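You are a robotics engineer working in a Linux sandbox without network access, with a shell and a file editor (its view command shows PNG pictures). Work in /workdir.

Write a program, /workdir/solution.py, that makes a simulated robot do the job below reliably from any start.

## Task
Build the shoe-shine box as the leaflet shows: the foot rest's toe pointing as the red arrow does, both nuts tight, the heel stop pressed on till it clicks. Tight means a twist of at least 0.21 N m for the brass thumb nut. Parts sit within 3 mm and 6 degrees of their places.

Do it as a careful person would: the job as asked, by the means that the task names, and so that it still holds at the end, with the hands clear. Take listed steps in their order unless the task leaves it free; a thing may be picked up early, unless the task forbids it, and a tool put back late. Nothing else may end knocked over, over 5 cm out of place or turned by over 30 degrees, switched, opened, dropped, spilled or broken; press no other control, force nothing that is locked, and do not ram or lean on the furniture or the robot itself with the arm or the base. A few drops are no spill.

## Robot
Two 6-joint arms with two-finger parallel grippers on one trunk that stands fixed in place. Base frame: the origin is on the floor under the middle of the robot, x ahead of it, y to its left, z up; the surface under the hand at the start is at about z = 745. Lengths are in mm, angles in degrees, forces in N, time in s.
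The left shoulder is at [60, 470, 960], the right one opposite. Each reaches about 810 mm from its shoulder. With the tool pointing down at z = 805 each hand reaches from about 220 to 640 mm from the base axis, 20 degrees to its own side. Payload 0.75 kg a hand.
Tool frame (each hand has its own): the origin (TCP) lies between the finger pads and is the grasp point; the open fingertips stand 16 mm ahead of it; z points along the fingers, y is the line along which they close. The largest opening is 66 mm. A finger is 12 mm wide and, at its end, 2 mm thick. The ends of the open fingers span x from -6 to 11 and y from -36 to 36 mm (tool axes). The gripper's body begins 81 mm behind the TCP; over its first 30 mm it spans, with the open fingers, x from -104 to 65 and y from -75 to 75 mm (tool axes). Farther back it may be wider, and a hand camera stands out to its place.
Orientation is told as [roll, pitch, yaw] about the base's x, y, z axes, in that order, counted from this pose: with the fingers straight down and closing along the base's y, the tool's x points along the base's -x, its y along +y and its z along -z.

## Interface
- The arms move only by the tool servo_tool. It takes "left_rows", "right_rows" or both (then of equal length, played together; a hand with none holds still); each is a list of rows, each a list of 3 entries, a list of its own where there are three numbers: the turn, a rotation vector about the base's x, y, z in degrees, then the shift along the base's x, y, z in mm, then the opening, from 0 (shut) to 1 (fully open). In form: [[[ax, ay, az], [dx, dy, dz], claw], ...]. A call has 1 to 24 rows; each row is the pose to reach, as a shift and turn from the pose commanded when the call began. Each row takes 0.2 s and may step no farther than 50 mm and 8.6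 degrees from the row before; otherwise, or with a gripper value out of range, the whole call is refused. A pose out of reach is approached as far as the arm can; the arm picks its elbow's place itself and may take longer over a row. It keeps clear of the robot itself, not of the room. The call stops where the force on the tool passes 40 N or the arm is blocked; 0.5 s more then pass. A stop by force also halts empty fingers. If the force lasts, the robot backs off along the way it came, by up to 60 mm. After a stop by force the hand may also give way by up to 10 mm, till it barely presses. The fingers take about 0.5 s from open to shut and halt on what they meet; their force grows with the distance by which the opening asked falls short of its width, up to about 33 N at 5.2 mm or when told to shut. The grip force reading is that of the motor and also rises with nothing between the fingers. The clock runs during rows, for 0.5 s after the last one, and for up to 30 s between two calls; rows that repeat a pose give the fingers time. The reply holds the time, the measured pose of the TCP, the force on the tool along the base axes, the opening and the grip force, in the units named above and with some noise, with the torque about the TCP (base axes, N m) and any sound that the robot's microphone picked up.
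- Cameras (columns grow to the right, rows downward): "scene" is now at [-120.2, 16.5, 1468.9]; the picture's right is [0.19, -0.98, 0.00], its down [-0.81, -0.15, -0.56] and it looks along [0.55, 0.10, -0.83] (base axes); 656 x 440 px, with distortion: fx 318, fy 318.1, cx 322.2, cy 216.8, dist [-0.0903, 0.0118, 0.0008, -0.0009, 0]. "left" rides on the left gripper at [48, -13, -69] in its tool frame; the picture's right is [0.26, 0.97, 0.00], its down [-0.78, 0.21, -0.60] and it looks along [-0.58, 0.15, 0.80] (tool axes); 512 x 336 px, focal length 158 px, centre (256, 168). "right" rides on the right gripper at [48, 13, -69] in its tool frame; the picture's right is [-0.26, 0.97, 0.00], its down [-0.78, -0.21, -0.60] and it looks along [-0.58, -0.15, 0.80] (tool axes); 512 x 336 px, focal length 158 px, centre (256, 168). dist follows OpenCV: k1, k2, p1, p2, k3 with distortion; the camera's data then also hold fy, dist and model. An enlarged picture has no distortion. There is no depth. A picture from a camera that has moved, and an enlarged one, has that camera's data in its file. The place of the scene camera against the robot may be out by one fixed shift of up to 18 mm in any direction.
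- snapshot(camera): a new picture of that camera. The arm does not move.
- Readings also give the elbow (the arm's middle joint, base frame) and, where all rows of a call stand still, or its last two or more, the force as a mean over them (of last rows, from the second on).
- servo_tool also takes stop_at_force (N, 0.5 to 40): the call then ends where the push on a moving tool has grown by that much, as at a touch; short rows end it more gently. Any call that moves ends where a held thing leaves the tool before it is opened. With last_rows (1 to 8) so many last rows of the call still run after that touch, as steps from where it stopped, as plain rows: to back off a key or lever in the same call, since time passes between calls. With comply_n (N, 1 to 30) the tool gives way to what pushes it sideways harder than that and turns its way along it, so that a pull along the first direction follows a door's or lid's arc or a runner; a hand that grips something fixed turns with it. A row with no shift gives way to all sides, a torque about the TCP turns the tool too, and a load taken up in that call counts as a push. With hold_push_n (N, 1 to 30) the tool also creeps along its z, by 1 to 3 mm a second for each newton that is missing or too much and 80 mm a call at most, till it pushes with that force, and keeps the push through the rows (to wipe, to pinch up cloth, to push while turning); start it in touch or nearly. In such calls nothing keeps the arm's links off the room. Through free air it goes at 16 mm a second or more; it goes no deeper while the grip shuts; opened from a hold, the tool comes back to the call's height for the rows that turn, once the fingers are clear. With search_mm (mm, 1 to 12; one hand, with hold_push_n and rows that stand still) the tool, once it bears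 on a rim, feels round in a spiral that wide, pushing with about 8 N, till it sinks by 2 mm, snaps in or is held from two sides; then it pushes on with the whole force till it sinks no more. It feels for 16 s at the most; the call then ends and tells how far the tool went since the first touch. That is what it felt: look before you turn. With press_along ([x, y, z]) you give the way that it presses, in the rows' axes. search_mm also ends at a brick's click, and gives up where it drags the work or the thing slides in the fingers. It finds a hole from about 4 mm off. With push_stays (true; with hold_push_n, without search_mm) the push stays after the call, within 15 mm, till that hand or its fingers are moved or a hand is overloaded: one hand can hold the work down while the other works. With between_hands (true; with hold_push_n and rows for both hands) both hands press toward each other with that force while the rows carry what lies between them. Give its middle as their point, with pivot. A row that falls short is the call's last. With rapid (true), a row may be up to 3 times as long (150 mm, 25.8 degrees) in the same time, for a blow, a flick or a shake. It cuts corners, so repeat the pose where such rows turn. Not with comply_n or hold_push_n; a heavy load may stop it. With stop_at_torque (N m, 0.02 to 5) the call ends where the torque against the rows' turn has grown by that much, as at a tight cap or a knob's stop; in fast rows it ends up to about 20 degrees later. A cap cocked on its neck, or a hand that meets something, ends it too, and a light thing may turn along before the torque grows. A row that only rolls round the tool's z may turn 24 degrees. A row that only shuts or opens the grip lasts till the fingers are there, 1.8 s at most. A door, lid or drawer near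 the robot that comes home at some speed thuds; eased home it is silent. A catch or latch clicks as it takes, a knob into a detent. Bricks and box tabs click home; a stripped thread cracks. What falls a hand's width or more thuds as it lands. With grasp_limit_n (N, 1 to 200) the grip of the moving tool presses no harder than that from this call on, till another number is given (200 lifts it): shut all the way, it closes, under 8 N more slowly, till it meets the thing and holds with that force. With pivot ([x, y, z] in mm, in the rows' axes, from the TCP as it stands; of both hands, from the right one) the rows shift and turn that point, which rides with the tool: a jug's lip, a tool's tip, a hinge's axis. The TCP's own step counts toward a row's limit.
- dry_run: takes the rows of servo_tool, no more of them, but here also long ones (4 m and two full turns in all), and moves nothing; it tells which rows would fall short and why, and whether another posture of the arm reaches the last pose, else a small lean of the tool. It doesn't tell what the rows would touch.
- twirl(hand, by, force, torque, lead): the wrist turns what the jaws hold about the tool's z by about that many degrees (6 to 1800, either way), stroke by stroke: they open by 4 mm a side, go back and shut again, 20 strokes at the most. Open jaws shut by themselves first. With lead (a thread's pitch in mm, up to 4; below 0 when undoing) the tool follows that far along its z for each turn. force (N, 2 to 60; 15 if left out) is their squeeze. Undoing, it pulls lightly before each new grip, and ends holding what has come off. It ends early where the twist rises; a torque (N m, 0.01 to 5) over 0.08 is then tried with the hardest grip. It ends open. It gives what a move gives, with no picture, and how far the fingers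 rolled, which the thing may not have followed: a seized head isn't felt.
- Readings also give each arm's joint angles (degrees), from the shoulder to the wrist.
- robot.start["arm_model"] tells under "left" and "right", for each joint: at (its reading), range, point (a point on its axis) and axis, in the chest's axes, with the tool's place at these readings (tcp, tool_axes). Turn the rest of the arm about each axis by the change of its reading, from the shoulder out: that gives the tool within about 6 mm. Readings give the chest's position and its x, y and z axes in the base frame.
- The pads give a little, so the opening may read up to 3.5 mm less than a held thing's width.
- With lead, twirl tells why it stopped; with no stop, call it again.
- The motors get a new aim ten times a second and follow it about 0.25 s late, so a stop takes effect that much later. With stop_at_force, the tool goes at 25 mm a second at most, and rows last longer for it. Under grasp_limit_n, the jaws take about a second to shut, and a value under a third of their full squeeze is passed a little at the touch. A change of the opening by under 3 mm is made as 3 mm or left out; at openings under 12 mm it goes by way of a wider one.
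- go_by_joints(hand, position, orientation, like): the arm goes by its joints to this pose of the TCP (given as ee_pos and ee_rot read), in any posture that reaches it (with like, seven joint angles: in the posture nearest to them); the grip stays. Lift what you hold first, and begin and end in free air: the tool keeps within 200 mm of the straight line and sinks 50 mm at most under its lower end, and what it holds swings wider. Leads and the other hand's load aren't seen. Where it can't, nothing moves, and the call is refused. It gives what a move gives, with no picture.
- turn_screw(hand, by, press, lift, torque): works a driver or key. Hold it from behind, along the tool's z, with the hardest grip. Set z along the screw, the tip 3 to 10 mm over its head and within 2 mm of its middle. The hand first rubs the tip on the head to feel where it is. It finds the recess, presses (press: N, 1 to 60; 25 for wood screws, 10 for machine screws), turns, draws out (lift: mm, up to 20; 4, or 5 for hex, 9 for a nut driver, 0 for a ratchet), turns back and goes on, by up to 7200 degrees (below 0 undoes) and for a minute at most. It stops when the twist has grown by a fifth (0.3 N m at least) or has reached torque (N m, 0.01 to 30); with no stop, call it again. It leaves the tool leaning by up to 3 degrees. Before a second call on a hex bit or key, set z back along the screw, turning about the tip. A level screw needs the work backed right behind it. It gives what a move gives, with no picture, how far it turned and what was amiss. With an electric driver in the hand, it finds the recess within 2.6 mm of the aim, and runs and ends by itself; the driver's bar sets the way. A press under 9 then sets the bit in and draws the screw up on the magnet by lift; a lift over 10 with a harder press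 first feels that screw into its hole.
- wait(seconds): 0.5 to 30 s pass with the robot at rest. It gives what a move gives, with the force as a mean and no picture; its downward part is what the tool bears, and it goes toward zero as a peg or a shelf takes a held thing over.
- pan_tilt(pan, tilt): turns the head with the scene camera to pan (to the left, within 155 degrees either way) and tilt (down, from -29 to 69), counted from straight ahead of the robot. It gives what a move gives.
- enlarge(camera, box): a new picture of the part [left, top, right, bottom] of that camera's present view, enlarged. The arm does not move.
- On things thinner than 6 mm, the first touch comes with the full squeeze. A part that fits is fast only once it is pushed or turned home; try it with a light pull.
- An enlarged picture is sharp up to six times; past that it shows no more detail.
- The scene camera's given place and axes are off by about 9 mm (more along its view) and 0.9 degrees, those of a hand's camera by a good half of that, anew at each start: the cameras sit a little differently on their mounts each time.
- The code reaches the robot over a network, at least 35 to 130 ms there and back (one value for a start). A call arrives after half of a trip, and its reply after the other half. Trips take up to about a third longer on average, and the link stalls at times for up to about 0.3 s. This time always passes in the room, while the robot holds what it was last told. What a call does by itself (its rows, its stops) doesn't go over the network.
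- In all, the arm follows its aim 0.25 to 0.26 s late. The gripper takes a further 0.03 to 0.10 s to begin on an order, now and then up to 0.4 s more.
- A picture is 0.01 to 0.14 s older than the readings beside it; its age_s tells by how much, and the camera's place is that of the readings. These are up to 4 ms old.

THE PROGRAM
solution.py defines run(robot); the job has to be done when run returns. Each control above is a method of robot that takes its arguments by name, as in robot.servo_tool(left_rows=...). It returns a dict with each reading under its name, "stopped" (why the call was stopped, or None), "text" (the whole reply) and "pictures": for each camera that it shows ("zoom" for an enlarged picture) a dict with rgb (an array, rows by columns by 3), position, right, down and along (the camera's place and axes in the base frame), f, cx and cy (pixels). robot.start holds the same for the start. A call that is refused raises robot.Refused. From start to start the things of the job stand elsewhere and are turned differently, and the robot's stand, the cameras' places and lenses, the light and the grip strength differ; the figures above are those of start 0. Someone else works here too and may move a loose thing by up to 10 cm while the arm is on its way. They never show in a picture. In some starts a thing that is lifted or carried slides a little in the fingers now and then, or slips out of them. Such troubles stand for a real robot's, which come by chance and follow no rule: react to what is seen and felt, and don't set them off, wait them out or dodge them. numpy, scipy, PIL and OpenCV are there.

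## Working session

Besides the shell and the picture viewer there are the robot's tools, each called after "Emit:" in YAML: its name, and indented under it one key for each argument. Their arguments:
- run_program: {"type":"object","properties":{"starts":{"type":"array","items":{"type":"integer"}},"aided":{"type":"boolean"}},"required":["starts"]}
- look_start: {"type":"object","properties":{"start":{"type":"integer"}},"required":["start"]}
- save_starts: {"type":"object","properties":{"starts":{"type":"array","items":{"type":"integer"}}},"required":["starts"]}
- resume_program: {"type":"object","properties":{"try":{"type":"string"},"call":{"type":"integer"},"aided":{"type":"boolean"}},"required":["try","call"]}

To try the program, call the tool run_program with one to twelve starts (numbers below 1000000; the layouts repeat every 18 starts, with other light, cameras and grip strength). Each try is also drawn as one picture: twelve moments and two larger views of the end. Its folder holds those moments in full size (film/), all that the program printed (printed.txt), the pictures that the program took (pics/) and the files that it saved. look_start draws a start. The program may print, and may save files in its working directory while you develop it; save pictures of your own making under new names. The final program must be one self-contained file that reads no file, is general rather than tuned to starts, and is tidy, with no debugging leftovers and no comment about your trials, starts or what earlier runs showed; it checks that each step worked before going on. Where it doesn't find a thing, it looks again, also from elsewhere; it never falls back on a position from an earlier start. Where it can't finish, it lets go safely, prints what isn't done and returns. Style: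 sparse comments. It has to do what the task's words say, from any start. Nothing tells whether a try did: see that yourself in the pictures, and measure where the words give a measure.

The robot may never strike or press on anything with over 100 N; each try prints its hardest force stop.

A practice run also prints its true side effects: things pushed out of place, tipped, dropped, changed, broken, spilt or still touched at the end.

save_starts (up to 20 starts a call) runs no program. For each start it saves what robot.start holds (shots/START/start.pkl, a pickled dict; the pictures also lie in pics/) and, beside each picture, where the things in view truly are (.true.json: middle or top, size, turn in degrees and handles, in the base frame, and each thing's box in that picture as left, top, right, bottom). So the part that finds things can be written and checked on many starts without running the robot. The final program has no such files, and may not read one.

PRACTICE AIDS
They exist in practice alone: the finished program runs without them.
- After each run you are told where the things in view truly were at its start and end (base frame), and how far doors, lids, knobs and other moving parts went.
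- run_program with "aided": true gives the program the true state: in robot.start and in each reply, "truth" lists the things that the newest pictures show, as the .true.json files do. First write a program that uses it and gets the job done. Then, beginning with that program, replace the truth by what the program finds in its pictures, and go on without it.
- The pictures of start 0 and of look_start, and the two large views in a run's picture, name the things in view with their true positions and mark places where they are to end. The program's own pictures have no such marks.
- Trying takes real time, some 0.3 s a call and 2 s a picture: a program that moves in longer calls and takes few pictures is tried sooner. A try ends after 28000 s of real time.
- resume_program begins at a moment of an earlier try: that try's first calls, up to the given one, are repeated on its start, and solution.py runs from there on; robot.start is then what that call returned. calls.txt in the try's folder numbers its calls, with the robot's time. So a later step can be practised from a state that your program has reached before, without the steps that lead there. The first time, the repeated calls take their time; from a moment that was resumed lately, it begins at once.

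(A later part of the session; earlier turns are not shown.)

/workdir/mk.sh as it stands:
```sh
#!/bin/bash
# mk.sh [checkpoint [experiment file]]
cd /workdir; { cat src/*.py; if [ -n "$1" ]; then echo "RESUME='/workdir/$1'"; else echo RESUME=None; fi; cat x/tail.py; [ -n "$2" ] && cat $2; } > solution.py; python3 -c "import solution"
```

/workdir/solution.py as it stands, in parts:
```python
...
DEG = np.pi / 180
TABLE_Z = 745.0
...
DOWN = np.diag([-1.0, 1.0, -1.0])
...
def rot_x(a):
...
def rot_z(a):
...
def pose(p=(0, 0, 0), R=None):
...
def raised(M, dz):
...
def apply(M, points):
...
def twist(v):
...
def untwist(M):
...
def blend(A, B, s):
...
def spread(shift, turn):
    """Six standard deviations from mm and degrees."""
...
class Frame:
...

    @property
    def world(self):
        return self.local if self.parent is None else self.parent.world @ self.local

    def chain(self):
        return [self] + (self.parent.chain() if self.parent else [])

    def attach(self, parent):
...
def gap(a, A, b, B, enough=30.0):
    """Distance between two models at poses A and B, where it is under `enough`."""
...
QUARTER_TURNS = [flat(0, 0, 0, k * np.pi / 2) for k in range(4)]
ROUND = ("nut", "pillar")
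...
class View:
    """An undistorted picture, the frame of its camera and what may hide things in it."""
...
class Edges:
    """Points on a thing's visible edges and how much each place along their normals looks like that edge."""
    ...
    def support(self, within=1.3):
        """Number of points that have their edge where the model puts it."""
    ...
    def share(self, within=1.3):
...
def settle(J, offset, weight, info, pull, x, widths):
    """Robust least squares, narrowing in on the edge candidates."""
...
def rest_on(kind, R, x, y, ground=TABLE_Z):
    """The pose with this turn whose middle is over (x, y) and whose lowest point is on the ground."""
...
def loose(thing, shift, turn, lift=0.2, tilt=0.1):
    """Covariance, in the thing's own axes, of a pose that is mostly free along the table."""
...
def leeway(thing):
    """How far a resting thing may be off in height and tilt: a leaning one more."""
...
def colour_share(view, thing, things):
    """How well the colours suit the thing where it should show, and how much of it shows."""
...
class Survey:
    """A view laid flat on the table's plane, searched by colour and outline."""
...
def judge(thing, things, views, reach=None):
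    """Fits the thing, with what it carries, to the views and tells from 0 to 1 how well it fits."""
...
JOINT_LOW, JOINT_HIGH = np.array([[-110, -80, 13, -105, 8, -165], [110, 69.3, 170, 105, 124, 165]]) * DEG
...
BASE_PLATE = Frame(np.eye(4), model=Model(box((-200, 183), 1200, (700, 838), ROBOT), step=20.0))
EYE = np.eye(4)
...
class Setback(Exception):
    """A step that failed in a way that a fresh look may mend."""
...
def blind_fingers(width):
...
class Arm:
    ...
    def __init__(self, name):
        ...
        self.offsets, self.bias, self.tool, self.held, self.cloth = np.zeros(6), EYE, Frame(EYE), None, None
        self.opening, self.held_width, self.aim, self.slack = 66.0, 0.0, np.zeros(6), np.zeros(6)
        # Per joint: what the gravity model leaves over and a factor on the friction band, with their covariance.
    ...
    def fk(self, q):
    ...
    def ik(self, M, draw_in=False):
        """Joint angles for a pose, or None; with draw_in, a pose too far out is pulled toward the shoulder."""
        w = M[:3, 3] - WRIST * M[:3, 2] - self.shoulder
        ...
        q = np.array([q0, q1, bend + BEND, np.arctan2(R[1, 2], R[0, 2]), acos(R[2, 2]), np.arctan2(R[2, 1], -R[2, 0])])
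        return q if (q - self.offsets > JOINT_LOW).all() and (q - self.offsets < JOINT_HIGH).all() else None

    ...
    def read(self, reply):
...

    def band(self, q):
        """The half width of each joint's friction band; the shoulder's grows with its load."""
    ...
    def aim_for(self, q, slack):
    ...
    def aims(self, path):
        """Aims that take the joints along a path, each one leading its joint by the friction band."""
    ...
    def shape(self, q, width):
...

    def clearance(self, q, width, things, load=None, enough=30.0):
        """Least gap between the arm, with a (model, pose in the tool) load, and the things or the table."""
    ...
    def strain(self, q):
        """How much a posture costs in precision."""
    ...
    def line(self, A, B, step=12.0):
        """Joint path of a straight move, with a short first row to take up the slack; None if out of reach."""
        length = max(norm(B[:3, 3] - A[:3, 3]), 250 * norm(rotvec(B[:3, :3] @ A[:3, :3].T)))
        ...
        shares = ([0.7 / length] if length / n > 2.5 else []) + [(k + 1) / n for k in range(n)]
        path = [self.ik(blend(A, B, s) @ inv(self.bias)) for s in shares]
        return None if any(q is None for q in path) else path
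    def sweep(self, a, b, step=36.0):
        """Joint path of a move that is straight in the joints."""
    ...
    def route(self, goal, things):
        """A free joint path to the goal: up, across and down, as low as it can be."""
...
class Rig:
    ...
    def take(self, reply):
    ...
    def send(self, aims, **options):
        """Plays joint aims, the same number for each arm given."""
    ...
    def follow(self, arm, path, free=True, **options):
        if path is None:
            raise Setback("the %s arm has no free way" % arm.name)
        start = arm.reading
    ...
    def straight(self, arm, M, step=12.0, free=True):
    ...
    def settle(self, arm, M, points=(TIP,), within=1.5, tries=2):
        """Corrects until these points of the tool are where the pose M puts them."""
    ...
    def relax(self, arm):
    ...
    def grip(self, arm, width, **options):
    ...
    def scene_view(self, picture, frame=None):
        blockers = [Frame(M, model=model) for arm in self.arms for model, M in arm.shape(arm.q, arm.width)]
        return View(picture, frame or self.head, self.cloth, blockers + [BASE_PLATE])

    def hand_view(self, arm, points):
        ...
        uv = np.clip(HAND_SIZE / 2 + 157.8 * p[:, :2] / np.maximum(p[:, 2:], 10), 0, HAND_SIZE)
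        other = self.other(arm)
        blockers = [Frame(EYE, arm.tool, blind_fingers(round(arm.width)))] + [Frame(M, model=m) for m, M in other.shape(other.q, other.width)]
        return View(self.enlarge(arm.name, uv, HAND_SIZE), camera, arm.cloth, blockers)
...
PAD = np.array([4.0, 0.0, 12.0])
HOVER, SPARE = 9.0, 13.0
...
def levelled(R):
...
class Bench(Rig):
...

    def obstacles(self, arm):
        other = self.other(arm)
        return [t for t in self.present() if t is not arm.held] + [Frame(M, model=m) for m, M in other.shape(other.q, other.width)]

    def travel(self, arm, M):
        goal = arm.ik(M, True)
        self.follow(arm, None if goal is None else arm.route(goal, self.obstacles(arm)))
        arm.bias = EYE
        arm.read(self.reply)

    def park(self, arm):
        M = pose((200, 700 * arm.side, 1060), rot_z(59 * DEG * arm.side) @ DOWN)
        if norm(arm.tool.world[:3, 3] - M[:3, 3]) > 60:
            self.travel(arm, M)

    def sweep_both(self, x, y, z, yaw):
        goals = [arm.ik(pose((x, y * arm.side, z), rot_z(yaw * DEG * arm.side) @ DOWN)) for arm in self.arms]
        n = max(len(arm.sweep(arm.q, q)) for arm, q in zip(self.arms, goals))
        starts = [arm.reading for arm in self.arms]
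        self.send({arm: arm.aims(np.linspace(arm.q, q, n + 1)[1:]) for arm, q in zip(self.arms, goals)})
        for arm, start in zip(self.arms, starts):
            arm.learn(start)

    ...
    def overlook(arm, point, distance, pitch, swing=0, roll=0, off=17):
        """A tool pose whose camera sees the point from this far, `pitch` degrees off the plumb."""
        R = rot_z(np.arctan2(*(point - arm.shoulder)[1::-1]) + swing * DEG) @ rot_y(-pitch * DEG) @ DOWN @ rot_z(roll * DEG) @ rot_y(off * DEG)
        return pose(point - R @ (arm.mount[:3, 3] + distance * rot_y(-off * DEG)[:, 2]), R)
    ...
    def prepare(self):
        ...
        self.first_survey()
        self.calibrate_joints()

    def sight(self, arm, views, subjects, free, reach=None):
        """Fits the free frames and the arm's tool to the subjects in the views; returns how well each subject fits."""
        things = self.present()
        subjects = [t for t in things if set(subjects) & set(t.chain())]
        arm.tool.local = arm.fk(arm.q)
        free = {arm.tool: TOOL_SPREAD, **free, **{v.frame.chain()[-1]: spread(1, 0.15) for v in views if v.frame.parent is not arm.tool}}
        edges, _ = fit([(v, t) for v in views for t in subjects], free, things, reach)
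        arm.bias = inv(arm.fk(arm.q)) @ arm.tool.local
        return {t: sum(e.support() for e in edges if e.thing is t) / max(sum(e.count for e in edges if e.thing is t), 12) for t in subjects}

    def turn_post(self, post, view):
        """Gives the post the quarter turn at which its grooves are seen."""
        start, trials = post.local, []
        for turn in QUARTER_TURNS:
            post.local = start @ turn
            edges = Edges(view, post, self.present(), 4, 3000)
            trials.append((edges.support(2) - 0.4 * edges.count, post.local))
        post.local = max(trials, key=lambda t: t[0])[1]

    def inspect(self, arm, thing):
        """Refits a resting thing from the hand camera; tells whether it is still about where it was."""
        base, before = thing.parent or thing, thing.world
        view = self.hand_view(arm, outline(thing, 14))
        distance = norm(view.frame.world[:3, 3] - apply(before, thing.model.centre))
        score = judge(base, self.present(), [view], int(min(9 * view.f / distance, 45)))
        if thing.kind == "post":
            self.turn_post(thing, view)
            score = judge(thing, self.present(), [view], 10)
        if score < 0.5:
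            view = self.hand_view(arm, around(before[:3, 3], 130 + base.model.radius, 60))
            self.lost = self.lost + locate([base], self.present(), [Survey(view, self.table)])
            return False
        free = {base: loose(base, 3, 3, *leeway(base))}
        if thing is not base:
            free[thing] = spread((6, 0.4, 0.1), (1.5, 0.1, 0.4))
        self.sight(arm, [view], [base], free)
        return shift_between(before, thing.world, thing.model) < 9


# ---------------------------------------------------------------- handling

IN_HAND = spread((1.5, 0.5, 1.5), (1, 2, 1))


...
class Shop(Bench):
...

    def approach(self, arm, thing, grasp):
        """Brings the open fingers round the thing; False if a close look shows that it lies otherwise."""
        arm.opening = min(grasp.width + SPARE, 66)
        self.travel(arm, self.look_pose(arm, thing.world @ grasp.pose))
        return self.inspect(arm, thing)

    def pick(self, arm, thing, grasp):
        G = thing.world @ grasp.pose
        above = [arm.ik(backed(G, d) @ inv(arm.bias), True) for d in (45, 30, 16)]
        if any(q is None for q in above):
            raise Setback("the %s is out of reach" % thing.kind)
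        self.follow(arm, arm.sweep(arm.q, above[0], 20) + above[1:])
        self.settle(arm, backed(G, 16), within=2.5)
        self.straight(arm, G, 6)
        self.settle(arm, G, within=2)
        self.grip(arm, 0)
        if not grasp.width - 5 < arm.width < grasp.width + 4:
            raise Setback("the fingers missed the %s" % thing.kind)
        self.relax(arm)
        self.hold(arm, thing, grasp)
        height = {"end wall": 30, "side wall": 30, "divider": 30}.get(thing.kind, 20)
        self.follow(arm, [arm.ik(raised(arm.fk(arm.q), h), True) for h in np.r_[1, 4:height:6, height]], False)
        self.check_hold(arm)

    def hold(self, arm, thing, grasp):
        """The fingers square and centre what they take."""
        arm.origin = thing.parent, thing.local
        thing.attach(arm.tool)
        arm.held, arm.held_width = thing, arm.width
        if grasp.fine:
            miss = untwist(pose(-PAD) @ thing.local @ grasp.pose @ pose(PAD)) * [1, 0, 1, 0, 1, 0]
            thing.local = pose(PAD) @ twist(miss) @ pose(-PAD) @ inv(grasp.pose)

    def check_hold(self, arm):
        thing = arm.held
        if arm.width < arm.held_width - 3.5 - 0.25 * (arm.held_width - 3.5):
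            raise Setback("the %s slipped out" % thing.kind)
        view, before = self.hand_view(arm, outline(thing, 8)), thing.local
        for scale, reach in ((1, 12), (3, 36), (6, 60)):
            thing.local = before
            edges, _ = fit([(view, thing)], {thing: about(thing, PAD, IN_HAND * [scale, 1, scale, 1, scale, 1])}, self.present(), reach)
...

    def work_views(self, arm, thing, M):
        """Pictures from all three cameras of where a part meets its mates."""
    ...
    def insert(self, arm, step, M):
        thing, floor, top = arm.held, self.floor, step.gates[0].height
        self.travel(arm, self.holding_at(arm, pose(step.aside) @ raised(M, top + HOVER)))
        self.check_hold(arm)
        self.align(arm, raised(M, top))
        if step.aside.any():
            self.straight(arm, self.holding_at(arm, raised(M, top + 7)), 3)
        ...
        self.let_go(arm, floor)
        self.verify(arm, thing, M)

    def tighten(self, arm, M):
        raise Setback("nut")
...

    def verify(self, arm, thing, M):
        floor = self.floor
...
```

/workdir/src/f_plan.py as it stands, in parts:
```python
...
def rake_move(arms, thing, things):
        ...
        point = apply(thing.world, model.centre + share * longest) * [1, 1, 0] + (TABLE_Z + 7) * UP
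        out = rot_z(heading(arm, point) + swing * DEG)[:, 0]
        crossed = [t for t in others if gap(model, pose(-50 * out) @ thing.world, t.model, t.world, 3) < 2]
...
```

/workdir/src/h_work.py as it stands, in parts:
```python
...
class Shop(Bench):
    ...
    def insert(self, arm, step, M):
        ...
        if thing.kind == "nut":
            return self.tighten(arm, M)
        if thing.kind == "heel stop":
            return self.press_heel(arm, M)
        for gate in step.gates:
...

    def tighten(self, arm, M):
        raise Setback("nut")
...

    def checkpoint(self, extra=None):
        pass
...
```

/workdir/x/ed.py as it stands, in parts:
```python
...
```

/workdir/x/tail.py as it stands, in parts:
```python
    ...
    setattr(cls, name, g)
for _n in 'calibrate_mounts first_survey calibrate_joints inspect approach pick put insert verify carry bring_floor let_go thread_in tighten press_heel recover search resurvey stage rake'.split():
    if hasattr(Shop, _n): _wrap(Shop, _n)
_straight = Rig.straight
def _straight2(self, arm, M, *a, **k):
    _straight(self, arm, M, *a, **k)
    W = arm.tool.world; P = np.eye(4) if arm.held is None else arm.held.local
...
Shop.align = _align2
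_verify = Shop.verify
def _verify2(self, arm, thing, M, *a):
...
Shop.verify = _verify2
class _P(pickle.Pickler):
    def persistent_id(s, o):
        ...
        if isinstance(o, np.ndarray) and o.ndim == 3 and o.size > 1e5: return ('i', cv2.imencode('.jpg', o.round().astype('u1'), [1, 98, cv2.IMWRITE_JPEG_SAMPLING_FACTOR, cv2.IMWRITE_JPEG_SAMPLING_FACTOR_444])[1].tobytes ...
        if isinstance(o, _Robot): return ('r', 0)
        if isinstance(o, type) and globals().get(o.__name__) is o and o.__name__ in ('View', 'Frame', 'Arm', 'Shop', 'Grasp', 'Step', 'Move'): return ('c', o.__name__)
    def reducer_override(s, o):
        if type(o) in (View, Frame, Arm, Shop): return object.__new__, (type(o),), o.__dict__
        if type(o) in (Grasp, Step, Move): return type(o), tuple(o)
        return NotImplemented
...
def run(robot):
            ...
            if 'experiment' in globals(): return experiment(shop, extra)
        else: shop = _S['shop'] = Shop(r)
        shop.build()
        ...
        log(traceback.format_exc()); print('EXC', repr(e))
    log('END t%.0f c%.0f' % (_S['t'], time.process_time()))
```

```bash
cd /workdir; export OMP_NUM_THREADS=1 OPENBLAS_NUM_THREADS=1; python3 - <<'E'
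exec(open('/workdir/x/ed.py').read())
# arm
sub('e_arm','''        return q if (q - self.offsets > JOINT_LOW).all() and (q - self.offsets < JOINT_HIGH).all() else None''',
'''        within = np.clip(q, JOINT_LOW + self.offsets, JOINT_HIGH + self.offsets)
        return within if abs(q - within).max() <= 2.5 * DEG * draw_in else None''')
sub('e_arm','''with draw_in, a pose too far out is pulled toward the shoulder."""''','''with draw_in, a pose out of reach is pulled toward the shoulder."""''')
sub('e_arm','self.ik(blend(A, B, s) @ inv(self.bias)) for s in shares','self.ik(blend(A, B, s) @ inv(self.bias), True) for s in shares')
sub('e_arm','''self.opening, self.held_width, self.aim, self.slack = 66.0, 0.0, np.zeros(6), np.zeros(6)''','''self.opening, self.aim, self.slack = 66.0, np.zeros(6), np.zeros(6)
        self.grasp, self.origin, self.held_width, self.tries = None, None, 0.0, 0''')
sub('e_arm','''    def band(self, q):''','''    @property
    def gripping(self):
        return self.width > 0.75 * self.held_width - 2.6

    def band(self, q):''')
sub('e_arm','''    def clearance(self, q''','''    def solids(self, q=None):
        return [Frame(M, model=model) for model, M in self.shape(self.q if q is None else q, self.width)]

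    def clearance(self, q''')
sub('e_arm','''        blockers = [Frame(M, model=model) for arm in self.arms for model, M in arm.shape(arm.q, arm.width)]
        return View(picture, frame or self.head, self.cloth, blockers + [BASE_PLATE])''','''        return View(picture, frame or self.head, self.cloth, self.arms[0].solids() + self.arms[1].solids() + [BASE_PLATE])''')
sub('e_arm','''        other = self.other(arm)
        blockers = [Frame(EYE, arm.tool, blind_fingers(round(arm.width)))] + [Frame(M, model=m) for m, M in other.shape(other.q, other.width)]''','''        blockers = [Frame(EYE, arm.tool, blind_fingers(round(arm.width))), BASE_PLATE] + self.other(arm).solids()''')
sub('e_arm','''        if path is None:
            raise''','''        if not path or any(q is None for q in path):
            raise''')
sub('e_arm','''        path = [self.ik(blend(A, B, s) @ inv(self.bias), True) for s in shares]
        return None if any(q is None for q in path) else path''','''        return [self.ik(blend(A, B, s) @ inv(self.bias), True) for s in shares]''')
sub('e_arm','take up the slack; None if out of reach."""','take up the slack."""')
# sight
cut('g_sight','    def obstacles(self','    def sweep_both','''    def obstacles(self, arm):
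        return [t for t in self.present() if t is not arm.held] + self.other(arm).solids()

    def travel(self, arm, M, alone=True):
        """Goes to a pose by a free way; when working alone, the other arm makes room if it has to."""
        goal, other = arm.ik(M, True), self.other(arm)
        if goal is None:
            raise Setback("the %s arm doesn't reach" % arm.name)
        path = arm.route(goal, self.obstacles(arm))
        if alone and (path is None or min(gap(*a, *b, 46) for a in arm.shape(goal, 66) for b in other.shape(other.q, 66)) < 45):
            self.park(other)
            path = arm.route(goal, self.obstacles(arm))
        self.follow(arm, path)
        arm.bias = EYE
        arm.read(self.reply)

    def park(self, arm):
        M = pose((200, 700 * arm.side, 1060), rot_z(59 * DEG * arm.side) @ DOWN)
        if norm(arm.tool.world[:3, 3] - M[:3, 3]) > 60:
            self.travel(arm, M, False)

''')
sub('g_sight','rot_z(np.arctan2(*(point - arm.shoulder)[1::-1]) + swing * DEG)','rot_z(heading(arm, point) + swing * DEG)')
sub('g_sight','''        self.calibrate_joints()

    def sight''','''        self.calibrate_joints()
        self.search()

    def resurvey(self):
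        """Checks the things on the table against a new view from above, and looks for those that are gone."""
        for arm in self.arms:
            self.park(arm)
        view = self.table_view()
        for thing in [t for t in self.present() if t.parent is None and t is not self.leaflet]:
            before = thing.local
            if colour_share(view, thing, self.present())[1] > 0.35:
                if judge(thing, self.present(), [view], 8) < 0.4:
                    self.lost.append(thing)
                if shift_between(before, thing.local, thing.model) < 5:
                    thing.local = before
        if self.lost:
            self.lost = locate(self.lost, self.things, [Survey(view, self.table)])
        self.search()

    def search(self):
        """Looks over the table with the hand cameras until nothing is lost."""
        points = [np.array([x, y, TABLE_Z]) for x in (310, 520, 730) for y in range(-450, 700, 220)]
        while self.lost and points:
            last = (self.rack if self.lost[0].local is EYE else self.lost[0]).world[:3, 3]
            point = points.pop(np.argmin(norm(points - last, axis=1)))
            arm = self.arms[int(point[1] < 0)]
            M = None if arm.held else next(self.viewpoints(arm, point, 320, 930), None)
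            if M is not None:
                self.travel(arm, M)
                self.lost = locate(self.lost, self.things, [Survey(self.hand_view(arm, around(point, 160, 80)), self.table)])

    def sight''')
cut('g_sight','    def turn_post(',None,'''    def turn_post(self, post, view):
        """Gives the post the quarter turn, and a lying one the end for end, in which its edges are seen."""
        start, trials = post.local, []
        flips = [EYE] + [pose((0, 0, 112), rot_x(np.pi))] * int(post.world[2, 2] < 0.7)
        for flip, turn in itertools.product(flips, QUARTER_TURNS):
            post.local = start @ flip @ turn
            edges = Edges(view, post, self.present(), 4, 3000)
            trials.append((edges.support(2) - 0.4 * edges.count, post.local))
        post.local = max(trials, key=lambda t: t[0])[1]

    def inspect(self, arm, thing):
        """Refits a resting thing from the hand camera; tells whether it is still about where it was."""
        base, before = thing.parent or thing, thing.world
        view = self.hand_view(arm, outline(thing, 14))
        distance = norm(view.frame.world[:3, 3] - apply(before, thing.model.centre))
        score = judge(base, self.present(), [view], int(min(9 * view.f / distance, 45)))
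        if thing.kind == "post":
            self.turn_post(thing, view)
            score = judge(base, self.present(), [view], 10)
        if score > 0.5:
            free = {base: loose(base, 3, 3, *leeway(base))}
            if thing is not base:
                free[thing] = spread((6, 0.4, 0.1), (1.5, 0.1, 0.4)) if base is self.rack else spread(1.5, 2)
            if self.sight(arm, [view], [base], free, 10)[thing] > 0.3:
                return shift_between(before, thing.world, thing.model) < 9
            thing.attach(None)
            base = thing
        view = self.hand_view(arm, around(before[:3, 3], 130 + base.model.radius, 60))
        self.lost = self.lost + locate([base], self.present(), [Survey(view, self.table)])
        if base in self.lost:
            raise Setback("the %s is not where it was" % base.kind)
        return False
''')
# work
cut('h_work','    def approach(','    def work_views','''    def approach(self, arm, thing, grasp):
        """Brings the open fingers over the thing; False if a close look shows that it lies otherwise."""
        arm.opening = grasp.opening
        self.travel(arm, self.look_pose(arm, thing.world @ grasp.pose))
        return self.inspect(arm, thing)

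    def reach_down(self, arm, G):
        above = [arm.ik(backed(G, d) @ inv(arm.bias), True) for d in (45, 30, 16)]
        self.follow(arm, None if above[0] is None else arm.sweep(arm.q, above[0], 20) + above[1:])
        self.settle(arm, backed(G, 16), within=2.5)
        self.straight(arm, G, 6)
        self.settle(arm, G, within=2)

    def back_off(self, *arms):
        paths = {arm: [arm.q] for arm in arms}
        for arm, distance in itertools.product(arms, (1, 8, 18, 30, 45)):
            q = arm.ik(backed(arm.fk(arm.q), distance), True)
            paths[arm].append(paths[arm][-1] if q is None else q)
        self.send({arm: arm.aims(path[1:]) for arm, path in paths.items()})

    def pick(self, arm, thing, grasp):
        self.reach_down(arm, thing.world @ grasp.pose)
        self.grip(arm, 0)
        if not grasp.width - 5 - 5 * (not grasp.fine) * (grasp.width > 28) < arm.width < grasp.width + 4:
            self.grip(arm, grasp.opening)
            self.back_off(arm)
            raise Setback("the fingers missed the %s" % thing.kind)
        self.relax(arm)
        self.hold(arm, thing, grasp)
        height = 30 if thing.kind in WALLS else 20
        self.follow(arm, [arm.ik(raised(arm.fk(arm.q), h), True) for h in np.r_[1, 4:height:6, height]], False)
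        self.check_hold(arm)

    def hold(self, arm, thing, grasp):
        """The fingers square and centre what they take."""
        arm.held, arm.held_width, arm.grasp, arm.origin, arm.tries = thing, arm.width, grasp, (thing.parent, thing.local), 0
        thing.attach(arm.tool)
        if grasp.fine:
            miss = untwist(pose(-PAD) @ thing.local @ grasp.pose @ pose(PAD)) * [1, 0, 1, 0, 1, 0]
            thing.local = pose(PAD) @ twist(miss) @ pose(-PAD) @ inv(grasp.pose)

    def check_hold(self, arm):
        thing = arm.held
        if not arm.gripping:
            raise Setback("the %s slipped out" % thing.kind)
        view, before = self.hand_view(arm, outline(thing, 8)), thing.local
        for scale, reach in ((1, 12), (3, 36), (6, 60)):
            doubt = IN_HAND * [scale, 1, scale, 1, scale, 1] if arm.grasp.fine else IN_HAND * scale
            edges, _ = fit([(view, thing)], {thing: about(thing, PAD, doubt)}, self.present(), reach)
            if edges[0].share() > 0.5:
                return
            thing.local = before

    def let_go(self, arm, parent=None):
        self.relax(arm)
        arm.held.attach(parent)
        arm.held = None
        self.grip(arm, arm.held_width + arm.grasp.opening - arm.grasp.width)
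        self.back_off(arm)

    def put(self, arm, M):
        """Sets the held thing down at this pose."""
        thing = arm.held
        self.travel(arm, raised(M, 14) @ inv(thing.local))
        self.check_hold(arm)
        self.straight(arm, raised(M, 5) @ inv(thing.local), 6)
        self.straight(arm, raised(M, -5) @ inv(thing.local), 2.5, False)
        self.let_go(arm)
        thing.local = rest_on(thing.kind, levelled(thing.world[:3, :3]), *apply(thing.world, thing.model.centre)[:2])

    def rake(self, thing, stroke):
        arm = stroke.arm
        if self.approach(arm, thing, stroke.grasp):
            self.reach_down(arm, thing.world @ stroke.grasp.pose)
            self.straight(arm, thing.world @ stroke.target, 6, False)
            self.back_off(arm)
            self.lost.append(thing)
            self.resurvey()

    def recover(self):
        """Frees the hands after a setback and finds out anew where things are."""
        for arm in self.arms:
            thing = arm.held
            if thing:
                self.grip(arm, 0)
            if thing and not arm.gripping:
                self.let_go(arm)
                fell_at, (thing.parent, thing.local) = thing.world, arm.origin
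                if norm(fell_at[:3, 3] - thing.world[:3, 3]) > 60:
                    thing.parent, thing.local = None, fell_at
                    self.lost.append(thing)
        self.resurvey()

    def stand_by(self, arm, busy):
        """Sets the idle hand where its camera sees the box from the side, clear of the other arm's posture `busy`."""
        centre, things = apply(self.floor.world, (0, 0, 110)), self.present() + self.other(arm).solids(busy)
        for distance, pitch, swing in ((470, 62, -14), (420, 58, -14), (360, 52, -14), (300, 45, -25), (300, 45, -50), (280, 40, 0)):
            M = self.overlook(arm, centre, distance, pitch, swing * arm.side, 0, 2)
            q = arm.ik(M)
            if q is not None and arm.strain(q) < 4 and arm.clearance(q, 66, things, None, 56) > 55:
                if abs(q - arm.q).max() > 4 * DEG:
                    self.travel(arm, M)
                    self.relax(arm)
                return
        self.park(arm)

''')
sub('h_work','''        self.travel(arm, self.holding_at(arm, pose(step.aside) @ raised(M, top + HOVER)))
''','''        hover = self.holding_at(arm, step.aside @ raised(M, top + HOVER))
        self.stand_by(self.other(arm), arm.ik(hover, True))
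        self.travel(arm, hover)
''')
sub('h_work','if step.aside.any():','if step.aside[0, 3]:')
sub('h_work','''        self.verify(arm, thing, M)

    def tighten''','''        self.verify(arm, thing, step, M)

    def tighten''')
cut('h_work','    def verify(',None,'''    def verify(self, arm, thing, step, M):
        """Ticks the step off if the part is seen in its place."""
        floor = self.floor
        views = self.work_views(arm, thing, floor.world @ M)
        if thing.kind == "post":
            self.turn_post(thing, views[0])
        shares = self.sight(arm, views, [floor], {thing: spread(1.5, 2), floor: loose(floor, 2, 0.7, 0.05, 0.02)}, 14)
        miss = untwist(inv(M) @ thing.local) * [1, 1, 1, 1, 1, thing.kind not in ROUND]
        if shares[thing] > 0.25 and norm(miss[:3]) < 2.7 and norm(miss[3:]) < 5.5 * DEG:
            step.part, thing.local = thing, M

    def carry(self, poses, holds):
        """Both hands lift the floor by its rods and take it through the poses."""
        floor, holds = self.floor, dict(zip(self.arms, holds))
        for arm, hold in holds.items():
            arm.opening = 26
            self.travel(arm, self.look_pose(arm, rod_grasp(arm, floor.world, *hold)), arm is self.arms[0])
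            self.watch_floor(arm, hold[0], 2, 0.7, 16)
            self.reach_down(arm, rod_grasp(arm, floor.world, *hold))
        poses = [floor.world] + poses[1:]
        way = [raised(poses[0], h) for h in (1, 5, 10, 15)]
        for A, B in zip(poses, poses[1:]):
            n = int(shift_between(A, B, floor.model) / 14) + 1
            way += [raised(blend(A, B, (k + 1) / n), 15) for k in range(n)]
        paths = {arm: [arm.ik(rod_grasp(arm, M, *hold) @ inv(arm.bias), True) for M in way] for arm, hold in holds.items()}
        try:
            for arm in self.arms:
                arm.opening = 0
            self.send({arm: [arm.aim] * 3 for arm in self.arms})
            if not all(1.5 < arm.width < 9 and all(q is not None for q in paths[arm]) for arm in self.arms):
                raise Setback("the hands can't carry the box")
            for part in (slice(4), slice(4, None)):
                self.send({arm: arm.aims(path[part]) for arm, path in paths.items()})
        finally:
            k = np.argmin(sum(norm(np.array([arm.q + 9 if q is None else q for q in path]) - arm.q, axis=1) for arm, path in paths.items()))
            floor.local = raised(way[k], TABLE_Z - way[k][2, 3])
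            heights = np.linspace(way[k][2, 3] - TABLE_Z, -1, 6)
            self.send({arm: arm.aims([arm.ik(rod_grasp(arm, raised(floor.world, h), *hold) @ inv(arm.bias), True) for h in heights])
                       for arm, hold in holds.items()})
            for arm in self.arms:
                arm.opening = 26
            self.send({arm: [arm.aim_for(arm.q, 0)] * 3 for arm in self.arms})
            self.back_off(*self.arms)
        for arm, hold in holds.items():
            self.watch_floor(arm, hold[0], 5, 2, 25)

    def watch_floor(self, arm, end, shift, turn, reach):
        floor = self.floor
        view = self.hand_view(arm, around(apply(floor.world, (70 * end, 0, 18)), 105, 110))
        if self.sight(arm, [view], [floor], {floor: loose(floor, shift, turn, 0.05, 0.02)}, reach)[floor] < 0.35:
            raise Setback("the box is not where it was")
''')
# tail
sub('x/tail.py',"""for _n in 'calibrate_mounts first_survey calibrate_joints inspect approach pick put insert verify carry bring_floor let_go thread_in tighten press_heel recover search resurvey stage rake'.split():
    if hasattr(Shop, _n): _wrap(Shop, _n)""","""for _n in 'calibrate_mounts first_survey calibrate_joints inspect approach pick put insert verify carry bring_floor let_go thread_in seat tighten press_heel recover search resurvey rake go_on_with park'.split():
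    if hasattr(Job, _n): _wrap(Job, _n)
_print = print
def print(*a, **k):
    _print(*a, **k)
    if 'file' not in k: log('PRINT', *a)""")
cut('x/tail.py','_verify = Shop.verify','class _P','''_verify = Job.verify
def _verify2(self, arm, thing, step, M):
    sight = self.sight
    def spy(*a, **k):
        r = sight(*a, **k); log('  PLACED', thing.kind, p6(inv(M) @ thing.local), '%.2f' % r[thing]); return r
    self.sight = spy
    try: _verify(self, arm, thing, step, M)
    finally: del self.sight
    if step.part is None: log('  NOT ACCEPTED')
Job.verify = _verify2
''')
sub('x/tail.py',"'Shop', 'Grasp', 'Step', 'Move')","'Job', 'Grasp', 'Step', 'Move', 'Gate')")
sub('x/tail.py',"(View, Frame, Arm, Shop)","(View, Frame, Arm, Job, Step)")
sub('x/tail.py',"(Grasp, Step, Move)","(Grasp, Gate, Move)")
sub('x/tail.py',"= Shop(r)","= Job(r)")
sub('x/tail.py',"        if isinstance(o, _Robot)","        if o is EYE: return ('c', 'EYE')\n        if isinstance(o, _Robot)")
sub('x/tail.py',"def _straight2(self, arm, M, *a, **k):\n    _straight(self, arm, M, *a, **k)","def _straight2(self, arm, M, *a, **k):\n    _straight(self, arm, M, *a, **k)")
sub('x/tail.py',"    log('END t","    _print('placed', sum(s.part is not None for g in _S['shop'].steps for s in g), 'of 18')\n    log('END t")
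E
./mk.sh; python3 -m pyflakes solution.py 2>&1 | head
```

```text
python3.13: No module named pyflakes
```

```bash
cd /workdir; export OMP_NUM_THREADS=1 OPENBLAS_NUM_THREADS=1; python3 - <<'E'
exec(open('/workdir/x/ed.py').read())
sub('h_work','return self.tighten(arm, M)','return self.tighten(arm, step, M)')
sub('h_work','return self.press_heel(arm, M)','return self.press_heel(arm, step, M)')
cut('h_work','    def tighten(','    def checkpoint','''    def tighten(self, arm, step, M):
        nut, goal = arm.held, raised(M, 12)
        self.shake(arm, [self.holding_at(arm, raised(goal, h)) for h in np.r_[6, 4, np.linspace(3, -5, 16), [-5] * 5]])
        self.align(arm, goal)
        for _ in range(2):
            self.take(self.robot.twirl(hand=arm.name, by=1080, force=15, torque=0.3, lead=1.5))
            print(self.reply["text"].split("\\n")[-1])
            self.align(arm, goal)
        nut.attach(self.floor)
        arm.held, arm.opening = None, arm.width
        self.reset(arm, arm.ik(raised(arm.fk(arm.q), 40), True))
        self.verify(arm, nut, step, M)
        step.part = nut

    def press_heel(self, arm, step, M):
        heel, goal = arm.held, raised(M, 9)
        self.shake(arm, [self.holding_at(arm, raised(goal, h)) for h in np.r_[6, 4, np.linspace(3, -6, 16), [-6] * 5]])
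        self.align(arm, goal)
        for h in (-3, -8, -13):
            self.straight(arm, self.holding_at(arm, raised(M, h)), 1.5, False)
            if self.align(arm, M) < 1:
                break
        self.let_go(arm, self.floor)
        self.verify(arm, heel, step, M)
        step.part = heel

''')
E
./mk.sh
```

```text
(no output)
```

Emit:
run_program:
  starts: [0,2,4,14]

```text
start 0: the program ran to its end; ended at 15 s after 21 calls; force stops 0; side effects: none; picture: runs/016_start0/film.png
truly, at the start (base frame, mm): shine box floor middle [450.0, 6.0, 817.0], turned 5.0 degrees; grooved corner post middle [634.0, 198.0, 800.0], turned -123.0 degrees; grooved corner post middle [731.0, 453.0, 800.0], turned -158.0 degrees; grooved corner post middle [424.0, 205.0, 800.0], turned -22.0 degrees; grooved corner post middle [529.0, 477.0, 806.0], turned 8.0 degrees; notched side wall middle [451.0, 390.0, 778.0], turned -90.0 degrees; tall end wall middle [545.0, 390.0, 792.0], turned -90.0 degrees; notched side wall middle [498.0, 390.0, 778.0], turned -90.0 degrees; tall end wall middle [592.0, 390.0, 792.0], turned -90.0 degrees; eared divider middle [404.0, 390.0, 778.0], turned -90.0 degrees; cross rail middle [637.0, -339.0, 752.0], turned 96.0 degrees; turned pillar middle [390.0, -298.0, 767.0], turned -83.0 degrees; cross rail middle [513.0, -398.0, 752.0], turned -87.0 degrees; turned pillar middle [475.0, -336.0, 767.0], turned 180.0 degrees; long bridge bar middle [463.0, -159.0, 757.0], turned -3.0 degrees; sole-shaped foot rest middle [708.0, -248.0, 756.0], turned -175.0 degrees
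truly, at the end (base frame, mm): shine box floor middle [450.0, 6.0, 817.0], turned 5.0 degrees; grooved corner post middle [634.0, 198.0, 800.0], turned -123.0 degrees; grooved corner post middle [731.0, 453.0, 800.0], turned -158.0 degrees; grooved corner post middle [424.0, 205.0, 800.0], turned -22.0 degrees; grooved corner post middle [529.0, 477.0, 806.0], turned 8.0 degrees; notched side wall middle [451.0, 390.0, 778.0], turned -90.0 degrees; tall end wall middle [545.0, 390.0, 792.0], turned -90.0 degrees; notched side wall middle [498.0, 390.0, 778.0], turned -90.0 degrees; tall end wall middle [592.0, 390.0, 792.0], turned -90.0 degrees; eared divider middle [404.0, 390.0, 778.0], turned -90.0 degrees; cross rail middle [637.0, -339.0, 752.0], turned 96.0 degrees; turned pillar middle [390.0, -298.0, 767.0], turned -83.0 degrees; cross rail middle [513.0, -398.0, 752.0], turned -87.0 degrees; turned pillar middle [475.0, -336.0, 767.0], turned 180.0 degrees; long bridge bar middle [463.0, -159.0, 757.0], turned -3.0 degrees; sole-shaped foot rest middle [708.0, -248.0, 756.0], turned -175.0 degrees
EXC IndexError('list index out of range')
placed 0 of 18

start 2: the program ran to its end; ended at 14 s after 21 calls; force stops 0; side effects: none; picture: runs/016_start2/film.png
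truly, at the start (base frame, mm): shine box floor middle [569.0, 17.0, 817.0], turned -93.0 degrees; grooved corner post middle [814.0, 335.0, 800.0], turned -29.0 degrees; grooved corner post middle [718.0, 329.0, 800.0], turned -56.0 degrees; grooved corner post middle [629.0, 197.0, 800.0], turned -177.0 degrees; grooved corner post middle [619.0, 558.0, 800.0], turned 140.0 degrees; notched side wall middle [450.0, 352.0, 778.0], turned -90.0 degrees; tall end wall middle [544.0, 352.0, 792.0], turned -90.0 degrees; notched side wall middle [497.0, 352.0, 778.0], turned -90.0 degrees; tall end wall middle [591.0, 352.0, 792.0], turned -90.0 degrees; eared divider middle [403.0, 353.0, 778.0], turned -90.0 degrees; cross rail middle [657.0, -341.0, 752.0], turned -85.0 degrees; turned pillar middle [324.0, -264.0, 767.0], turned -57.0 degrees; cross rail middle [661.0, -456.0, 752.0], turned -110.0 degrees; turned pillar middle [493.0, -398.0, 767.0], turned -53.0 degrees; long bridge bar middle [482.0, -184.0, 757.0], turned 0.0 degrees; sole-shaped foot rest middle [584.0, -274.0, 756.0], turned 179.0 degrees
truly, at the end (base frame, mm): shine box floor middle [569.0, 17.0, 817.0], turned -93.0 degrees; grooved corner post middle [814.0, 335.0, 800.0], turned -29.0 degrees; grooved corner post middle [718.0, 329.0, 800.0], turned -56.0 degrees; grooved corner post middle [629.0, 197.0, 800.0], turned -177.0 degrees; grooved corner post middle [619.0, 558.0, 800.0], turned 140.0 degrees; notched side wall middle [450.0, 352.0, 778.0], turned -90.0 degrees; tall end wall middle [544.0, 352.0, 792.0], turned -90.0 degrees; notched side wall middle [497.0, 352.0, 778.0], turned -90.0 degrees; tall end wall middle [591.0, 352.0, 792.0], turned -90.0 degrees; eared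 divider middle [403.0, 353.0, 778.0], turned -90.0 degrees; cross rail middle [657.0, -341.0, 752.0], turned -85.0 degrees; turned pillar middle [324.0, -264.0, 767.0], turned -57.0 degrees; cross rail middle [661.0, -456.0, 752.0], turned -110.0 degrees; turned pillar middle [493.0, -398.0, 767.0], turned -53.0 degrees; long bridge bar middle [482.0, -184.0, 757.0], turned 0.0 degrees; sole-shaped foot rest middle [584.0, -274.0, 756.0], turned 179.0 degrees
EXC IndexError('list index out of range')
placed 0 of 18

start 4: the program ran to its end; ended at 15 s after 21 calls; force stops 0; side effects: none; picture: runs/016_start4/film.png
truly, at the start (base frame, mm): shine box floor middle [490.0, 98.0, 817.0], turned -163.0 degrees; grooved corner post middle [798.0, 437.0, 800.0], turned 142.0 degrees; grooved corner post middle [616.0, 491.0, 806.0], turned -146.0 degrees; grooved corner post middle [325.0, 323.0, 800.0], turned 98.0 degrees; grooved corner post middle [631.0, 265.0, 800.0], turned 132.0 degrees; notched side wall middle [492.0, 400.0, 778.0], turned -90.0 degrees; tall end wall middle [586.0, 400.0, 792.0], turned -90.0 degrees; notched side wall middle [539.0, 400.0, 778.0], turned -90.0 degrees; tall end wall middle [633.0, 400.0, 792.0], turned -90.0 degrees; eared divider middle [445.0, 400.0, 778.0], turned -90.0 degrees; cross rail middle [619.0, -297.0, 752.0], turned -89.0 degrees; turned pillar middle [740.0, -457.0, 767.0], turned -129.0 degrees; cross rail middle [610.0, -387.0, 752.0], turned -92.0 degrees; turned pillar middle [499.0, -220.0, 767.0], turned -5.0 degrees; long bridge bar middle [561.0, -112.0, 757.0], turned -179.0 degrees; sole-shaped foot rest middle [668.0, -217.0, 756.0], turned 1.0 degrees
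truly, at the end (base frame, mm): shine box floor middle [490.0, 98.0, 817.0], turned -163.0 degrees; grooved corner post middle [798.0, 437.0, 800.0], turned 142.0 degrees; grooved corner post middle [616.0, 491.0, 806.0], turned -146.0 degrees; grooved corner post middle [325.0, 323.0, 800.0], turned 98.0 degrees; grooved corner post middle [631.0, 265.0, 800.0], turned 132.0 degrees; notched side wall middle [492.0, 400.0, 778.0], turned -90.0 degrees; tall end wall middle [586.0, 400.0, 792.0], turned -90.0 degrees; notched side wall middle [539.0, 400.0, 778.0], turned -90.0 degrees; tall end wall middle [633.0, 400.0, 792.0], turned -90.0 degrees; eared divider middle [445.0, 400.0, 778.0], turned -90.0 degrees; cross rail middle [619.0, -297.0, 752.0], turned -89.0 degrees; turned pillar middle [740.0, -457.0, 767.0], turned -129.0 degrees; cross rail middle [610.0, -387.0, 752.0], turned -92.0 degrees; turned pillar middle [499.0, -220.0, 767.0], turned -5.0 degrees; long bridge bar middle [561.0, -112.0, 757.0], turned -179.0 degrees; sole-shaped foot rest middle [668.0, -217.0, 756.0], turned 1.0 degrees
EXC IndexError('list index out of range')
placed 0 of 18

start 14: the program ran to its end; ended at 14 s after 21 calls; force stops 0; side effects: none; picture: runs/016_start14/film.png
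truly, at the start (base frame, mm): shine box floor middle [502.0, 54.0, 817.0], turned -90.0 degrees; grooved corner post middle [569.0, 465.0, 806.0], turned -9.0 degrees; grooved corner post middle [777.0, 249.0, 800.0], turned -51.0 degrees; grooved corner post middle [475.0, 224.0, 772.0], turned 90.0 degrees; grooved corner post middle [750.0, 306.0, 800.0], turned -117.0 degrees; notched side wall middle [400.0, 403.0, 778.0], turned -105.0 degrees; tall end wall middle [491.0, 379.0, 792.0], turned -105.0 degrees; notched side wall middle [445.0, 391.0, 778.0], turned -105.0 degrees; tall end wall middle [536.0, 367.0, 792.0], turned -105.0 degrees; eared divider middle [354.0, 415.0, 778.0], turned -105.0 degrees; cross rail middle [667.0, -400.0, 752.0], turned 92.0 degrees; turned pillar middle [392.0, -411.0, 767.0], turned -157.0 degrees; cross rail middle [630.0, -481.0, 752.0], turned -84.0 degrees; turned pillar middle [507.0, -436.0, 767.0], turned -12.0 degrees; long bridge bar middle [557.0, -168.0, 757.0], turned -6.0 degrees; sole-shaped foot rest middle [607.0, -253.0, 756.0], turned -2.0 degrees
truly, at the end (base frame, mm): shine box floor middle [502.0, 54.0, 817.0], turned -90.0 degrees; grooved corner post middle [569.0, 465.0, 806.0], turned -9.0 degrees; grooved corner post middle [777.0, 249.0, 800.0], turned -51.0 degrees; grooved corner post middle [475.0, 224.0, 772.0], turned 90.0 degrees; grooved corner post middle [750.0, 306.0, 800.0], turned -117.0 degrees; notched side wall middle [400.0, 403.0, 778.0], turned -105.0 degrees; tall end wall middle [491.0, 379.0, 792.0], turned -105.0 degrees; notched side wall middle [445.0, 391.0, 778.0], turned -105.0 degrees; tall end wall middle [536.0, 367.0, 792.0], turned -105.0 degrees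; eared divider middle [354.0, 415.0, 778.0], turned -105.0 degrees; cross rail middle [667.0, -400.0, 752.0], turned 92.0 degrees; turned pillar middle [392.0, -411.0, 767.0], turned -157.0 degrees; cross rail middle [630.0, -481.0, 752.0], turned -84.0 degrees; turned pillar middle [507.0, -436.0, 767.0], turned -12.0 degrees; long bridge bar middle [557.0, -168.0, 757.0], turned -6.0 degrees; sole-shaped foot rest middle [607.0, -253.0, 756.0], turned -2.0 degrees
EXC IndexError('list index out of range')
placed 0 of 18
```

```bash
cd /workdir; tail -22 runs/016_start0/log.txt | cut -c1-200
```

```text
    ~~~~~~~~~~^^
  File "solution.py", line 1910, in build
    self.prepare()
    ~~~~~~~~~~~~^^
  File "solution.py", line 1428, in prepare
    self.first_survey()
    ~~~~~~~~~~~~~~~~~^^
  File "solution.py", line 1998, in g
    r = f(self, *a, **k)
  File "solution.py", line 1364, in first_survey
    fit([(view, floor)], {self.head: spread((9, 9, 14), 0.7), floor: loose(floor, 6, 4)}, [], 25, (8, 5, 4))
    ~~~^^^^^^^^^^^^^^^^^^^^^^^^^^^^^^^^^^^^^^^^^^^^^^^^^^^^^^^^^^^^^^^^^^^^^^^^^^^^^^^^^^^^^^^^^^^^^^^^^^^^^
  File "solution.py", line 1966, in fit
    os.makedirs('dump', exist_ok=True); _P(open('dump/%03d.pkl' % (_S['img'] + 1), 'wb')).dump((pairs, free, list(things), reach))
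                                        ~~~~~~~~~~~~~~~~~~~~~~~~~~~~~~~~~~~~~~~~~~~~~~~~~~~~~~^^^^^^^^^^^^^^^^^^^^^^^^^^^^^^^^^^^^
  File "solution.py", line 2039, in persistent_id
    if isinstance(o, Model): return ('m', ([k for k, m in {**MODELS, 'BODY': BODY, 'LINK': LINK}.items() if m is o] or [round(2 * o.solids[1][:, 1].min())])[0])
                                                                                                                                  ~~~~~~~~^^^
IndexError: list index out of range

  21  PRINT EXC IndexError('list index out of range')
  21  END t14 c2
```

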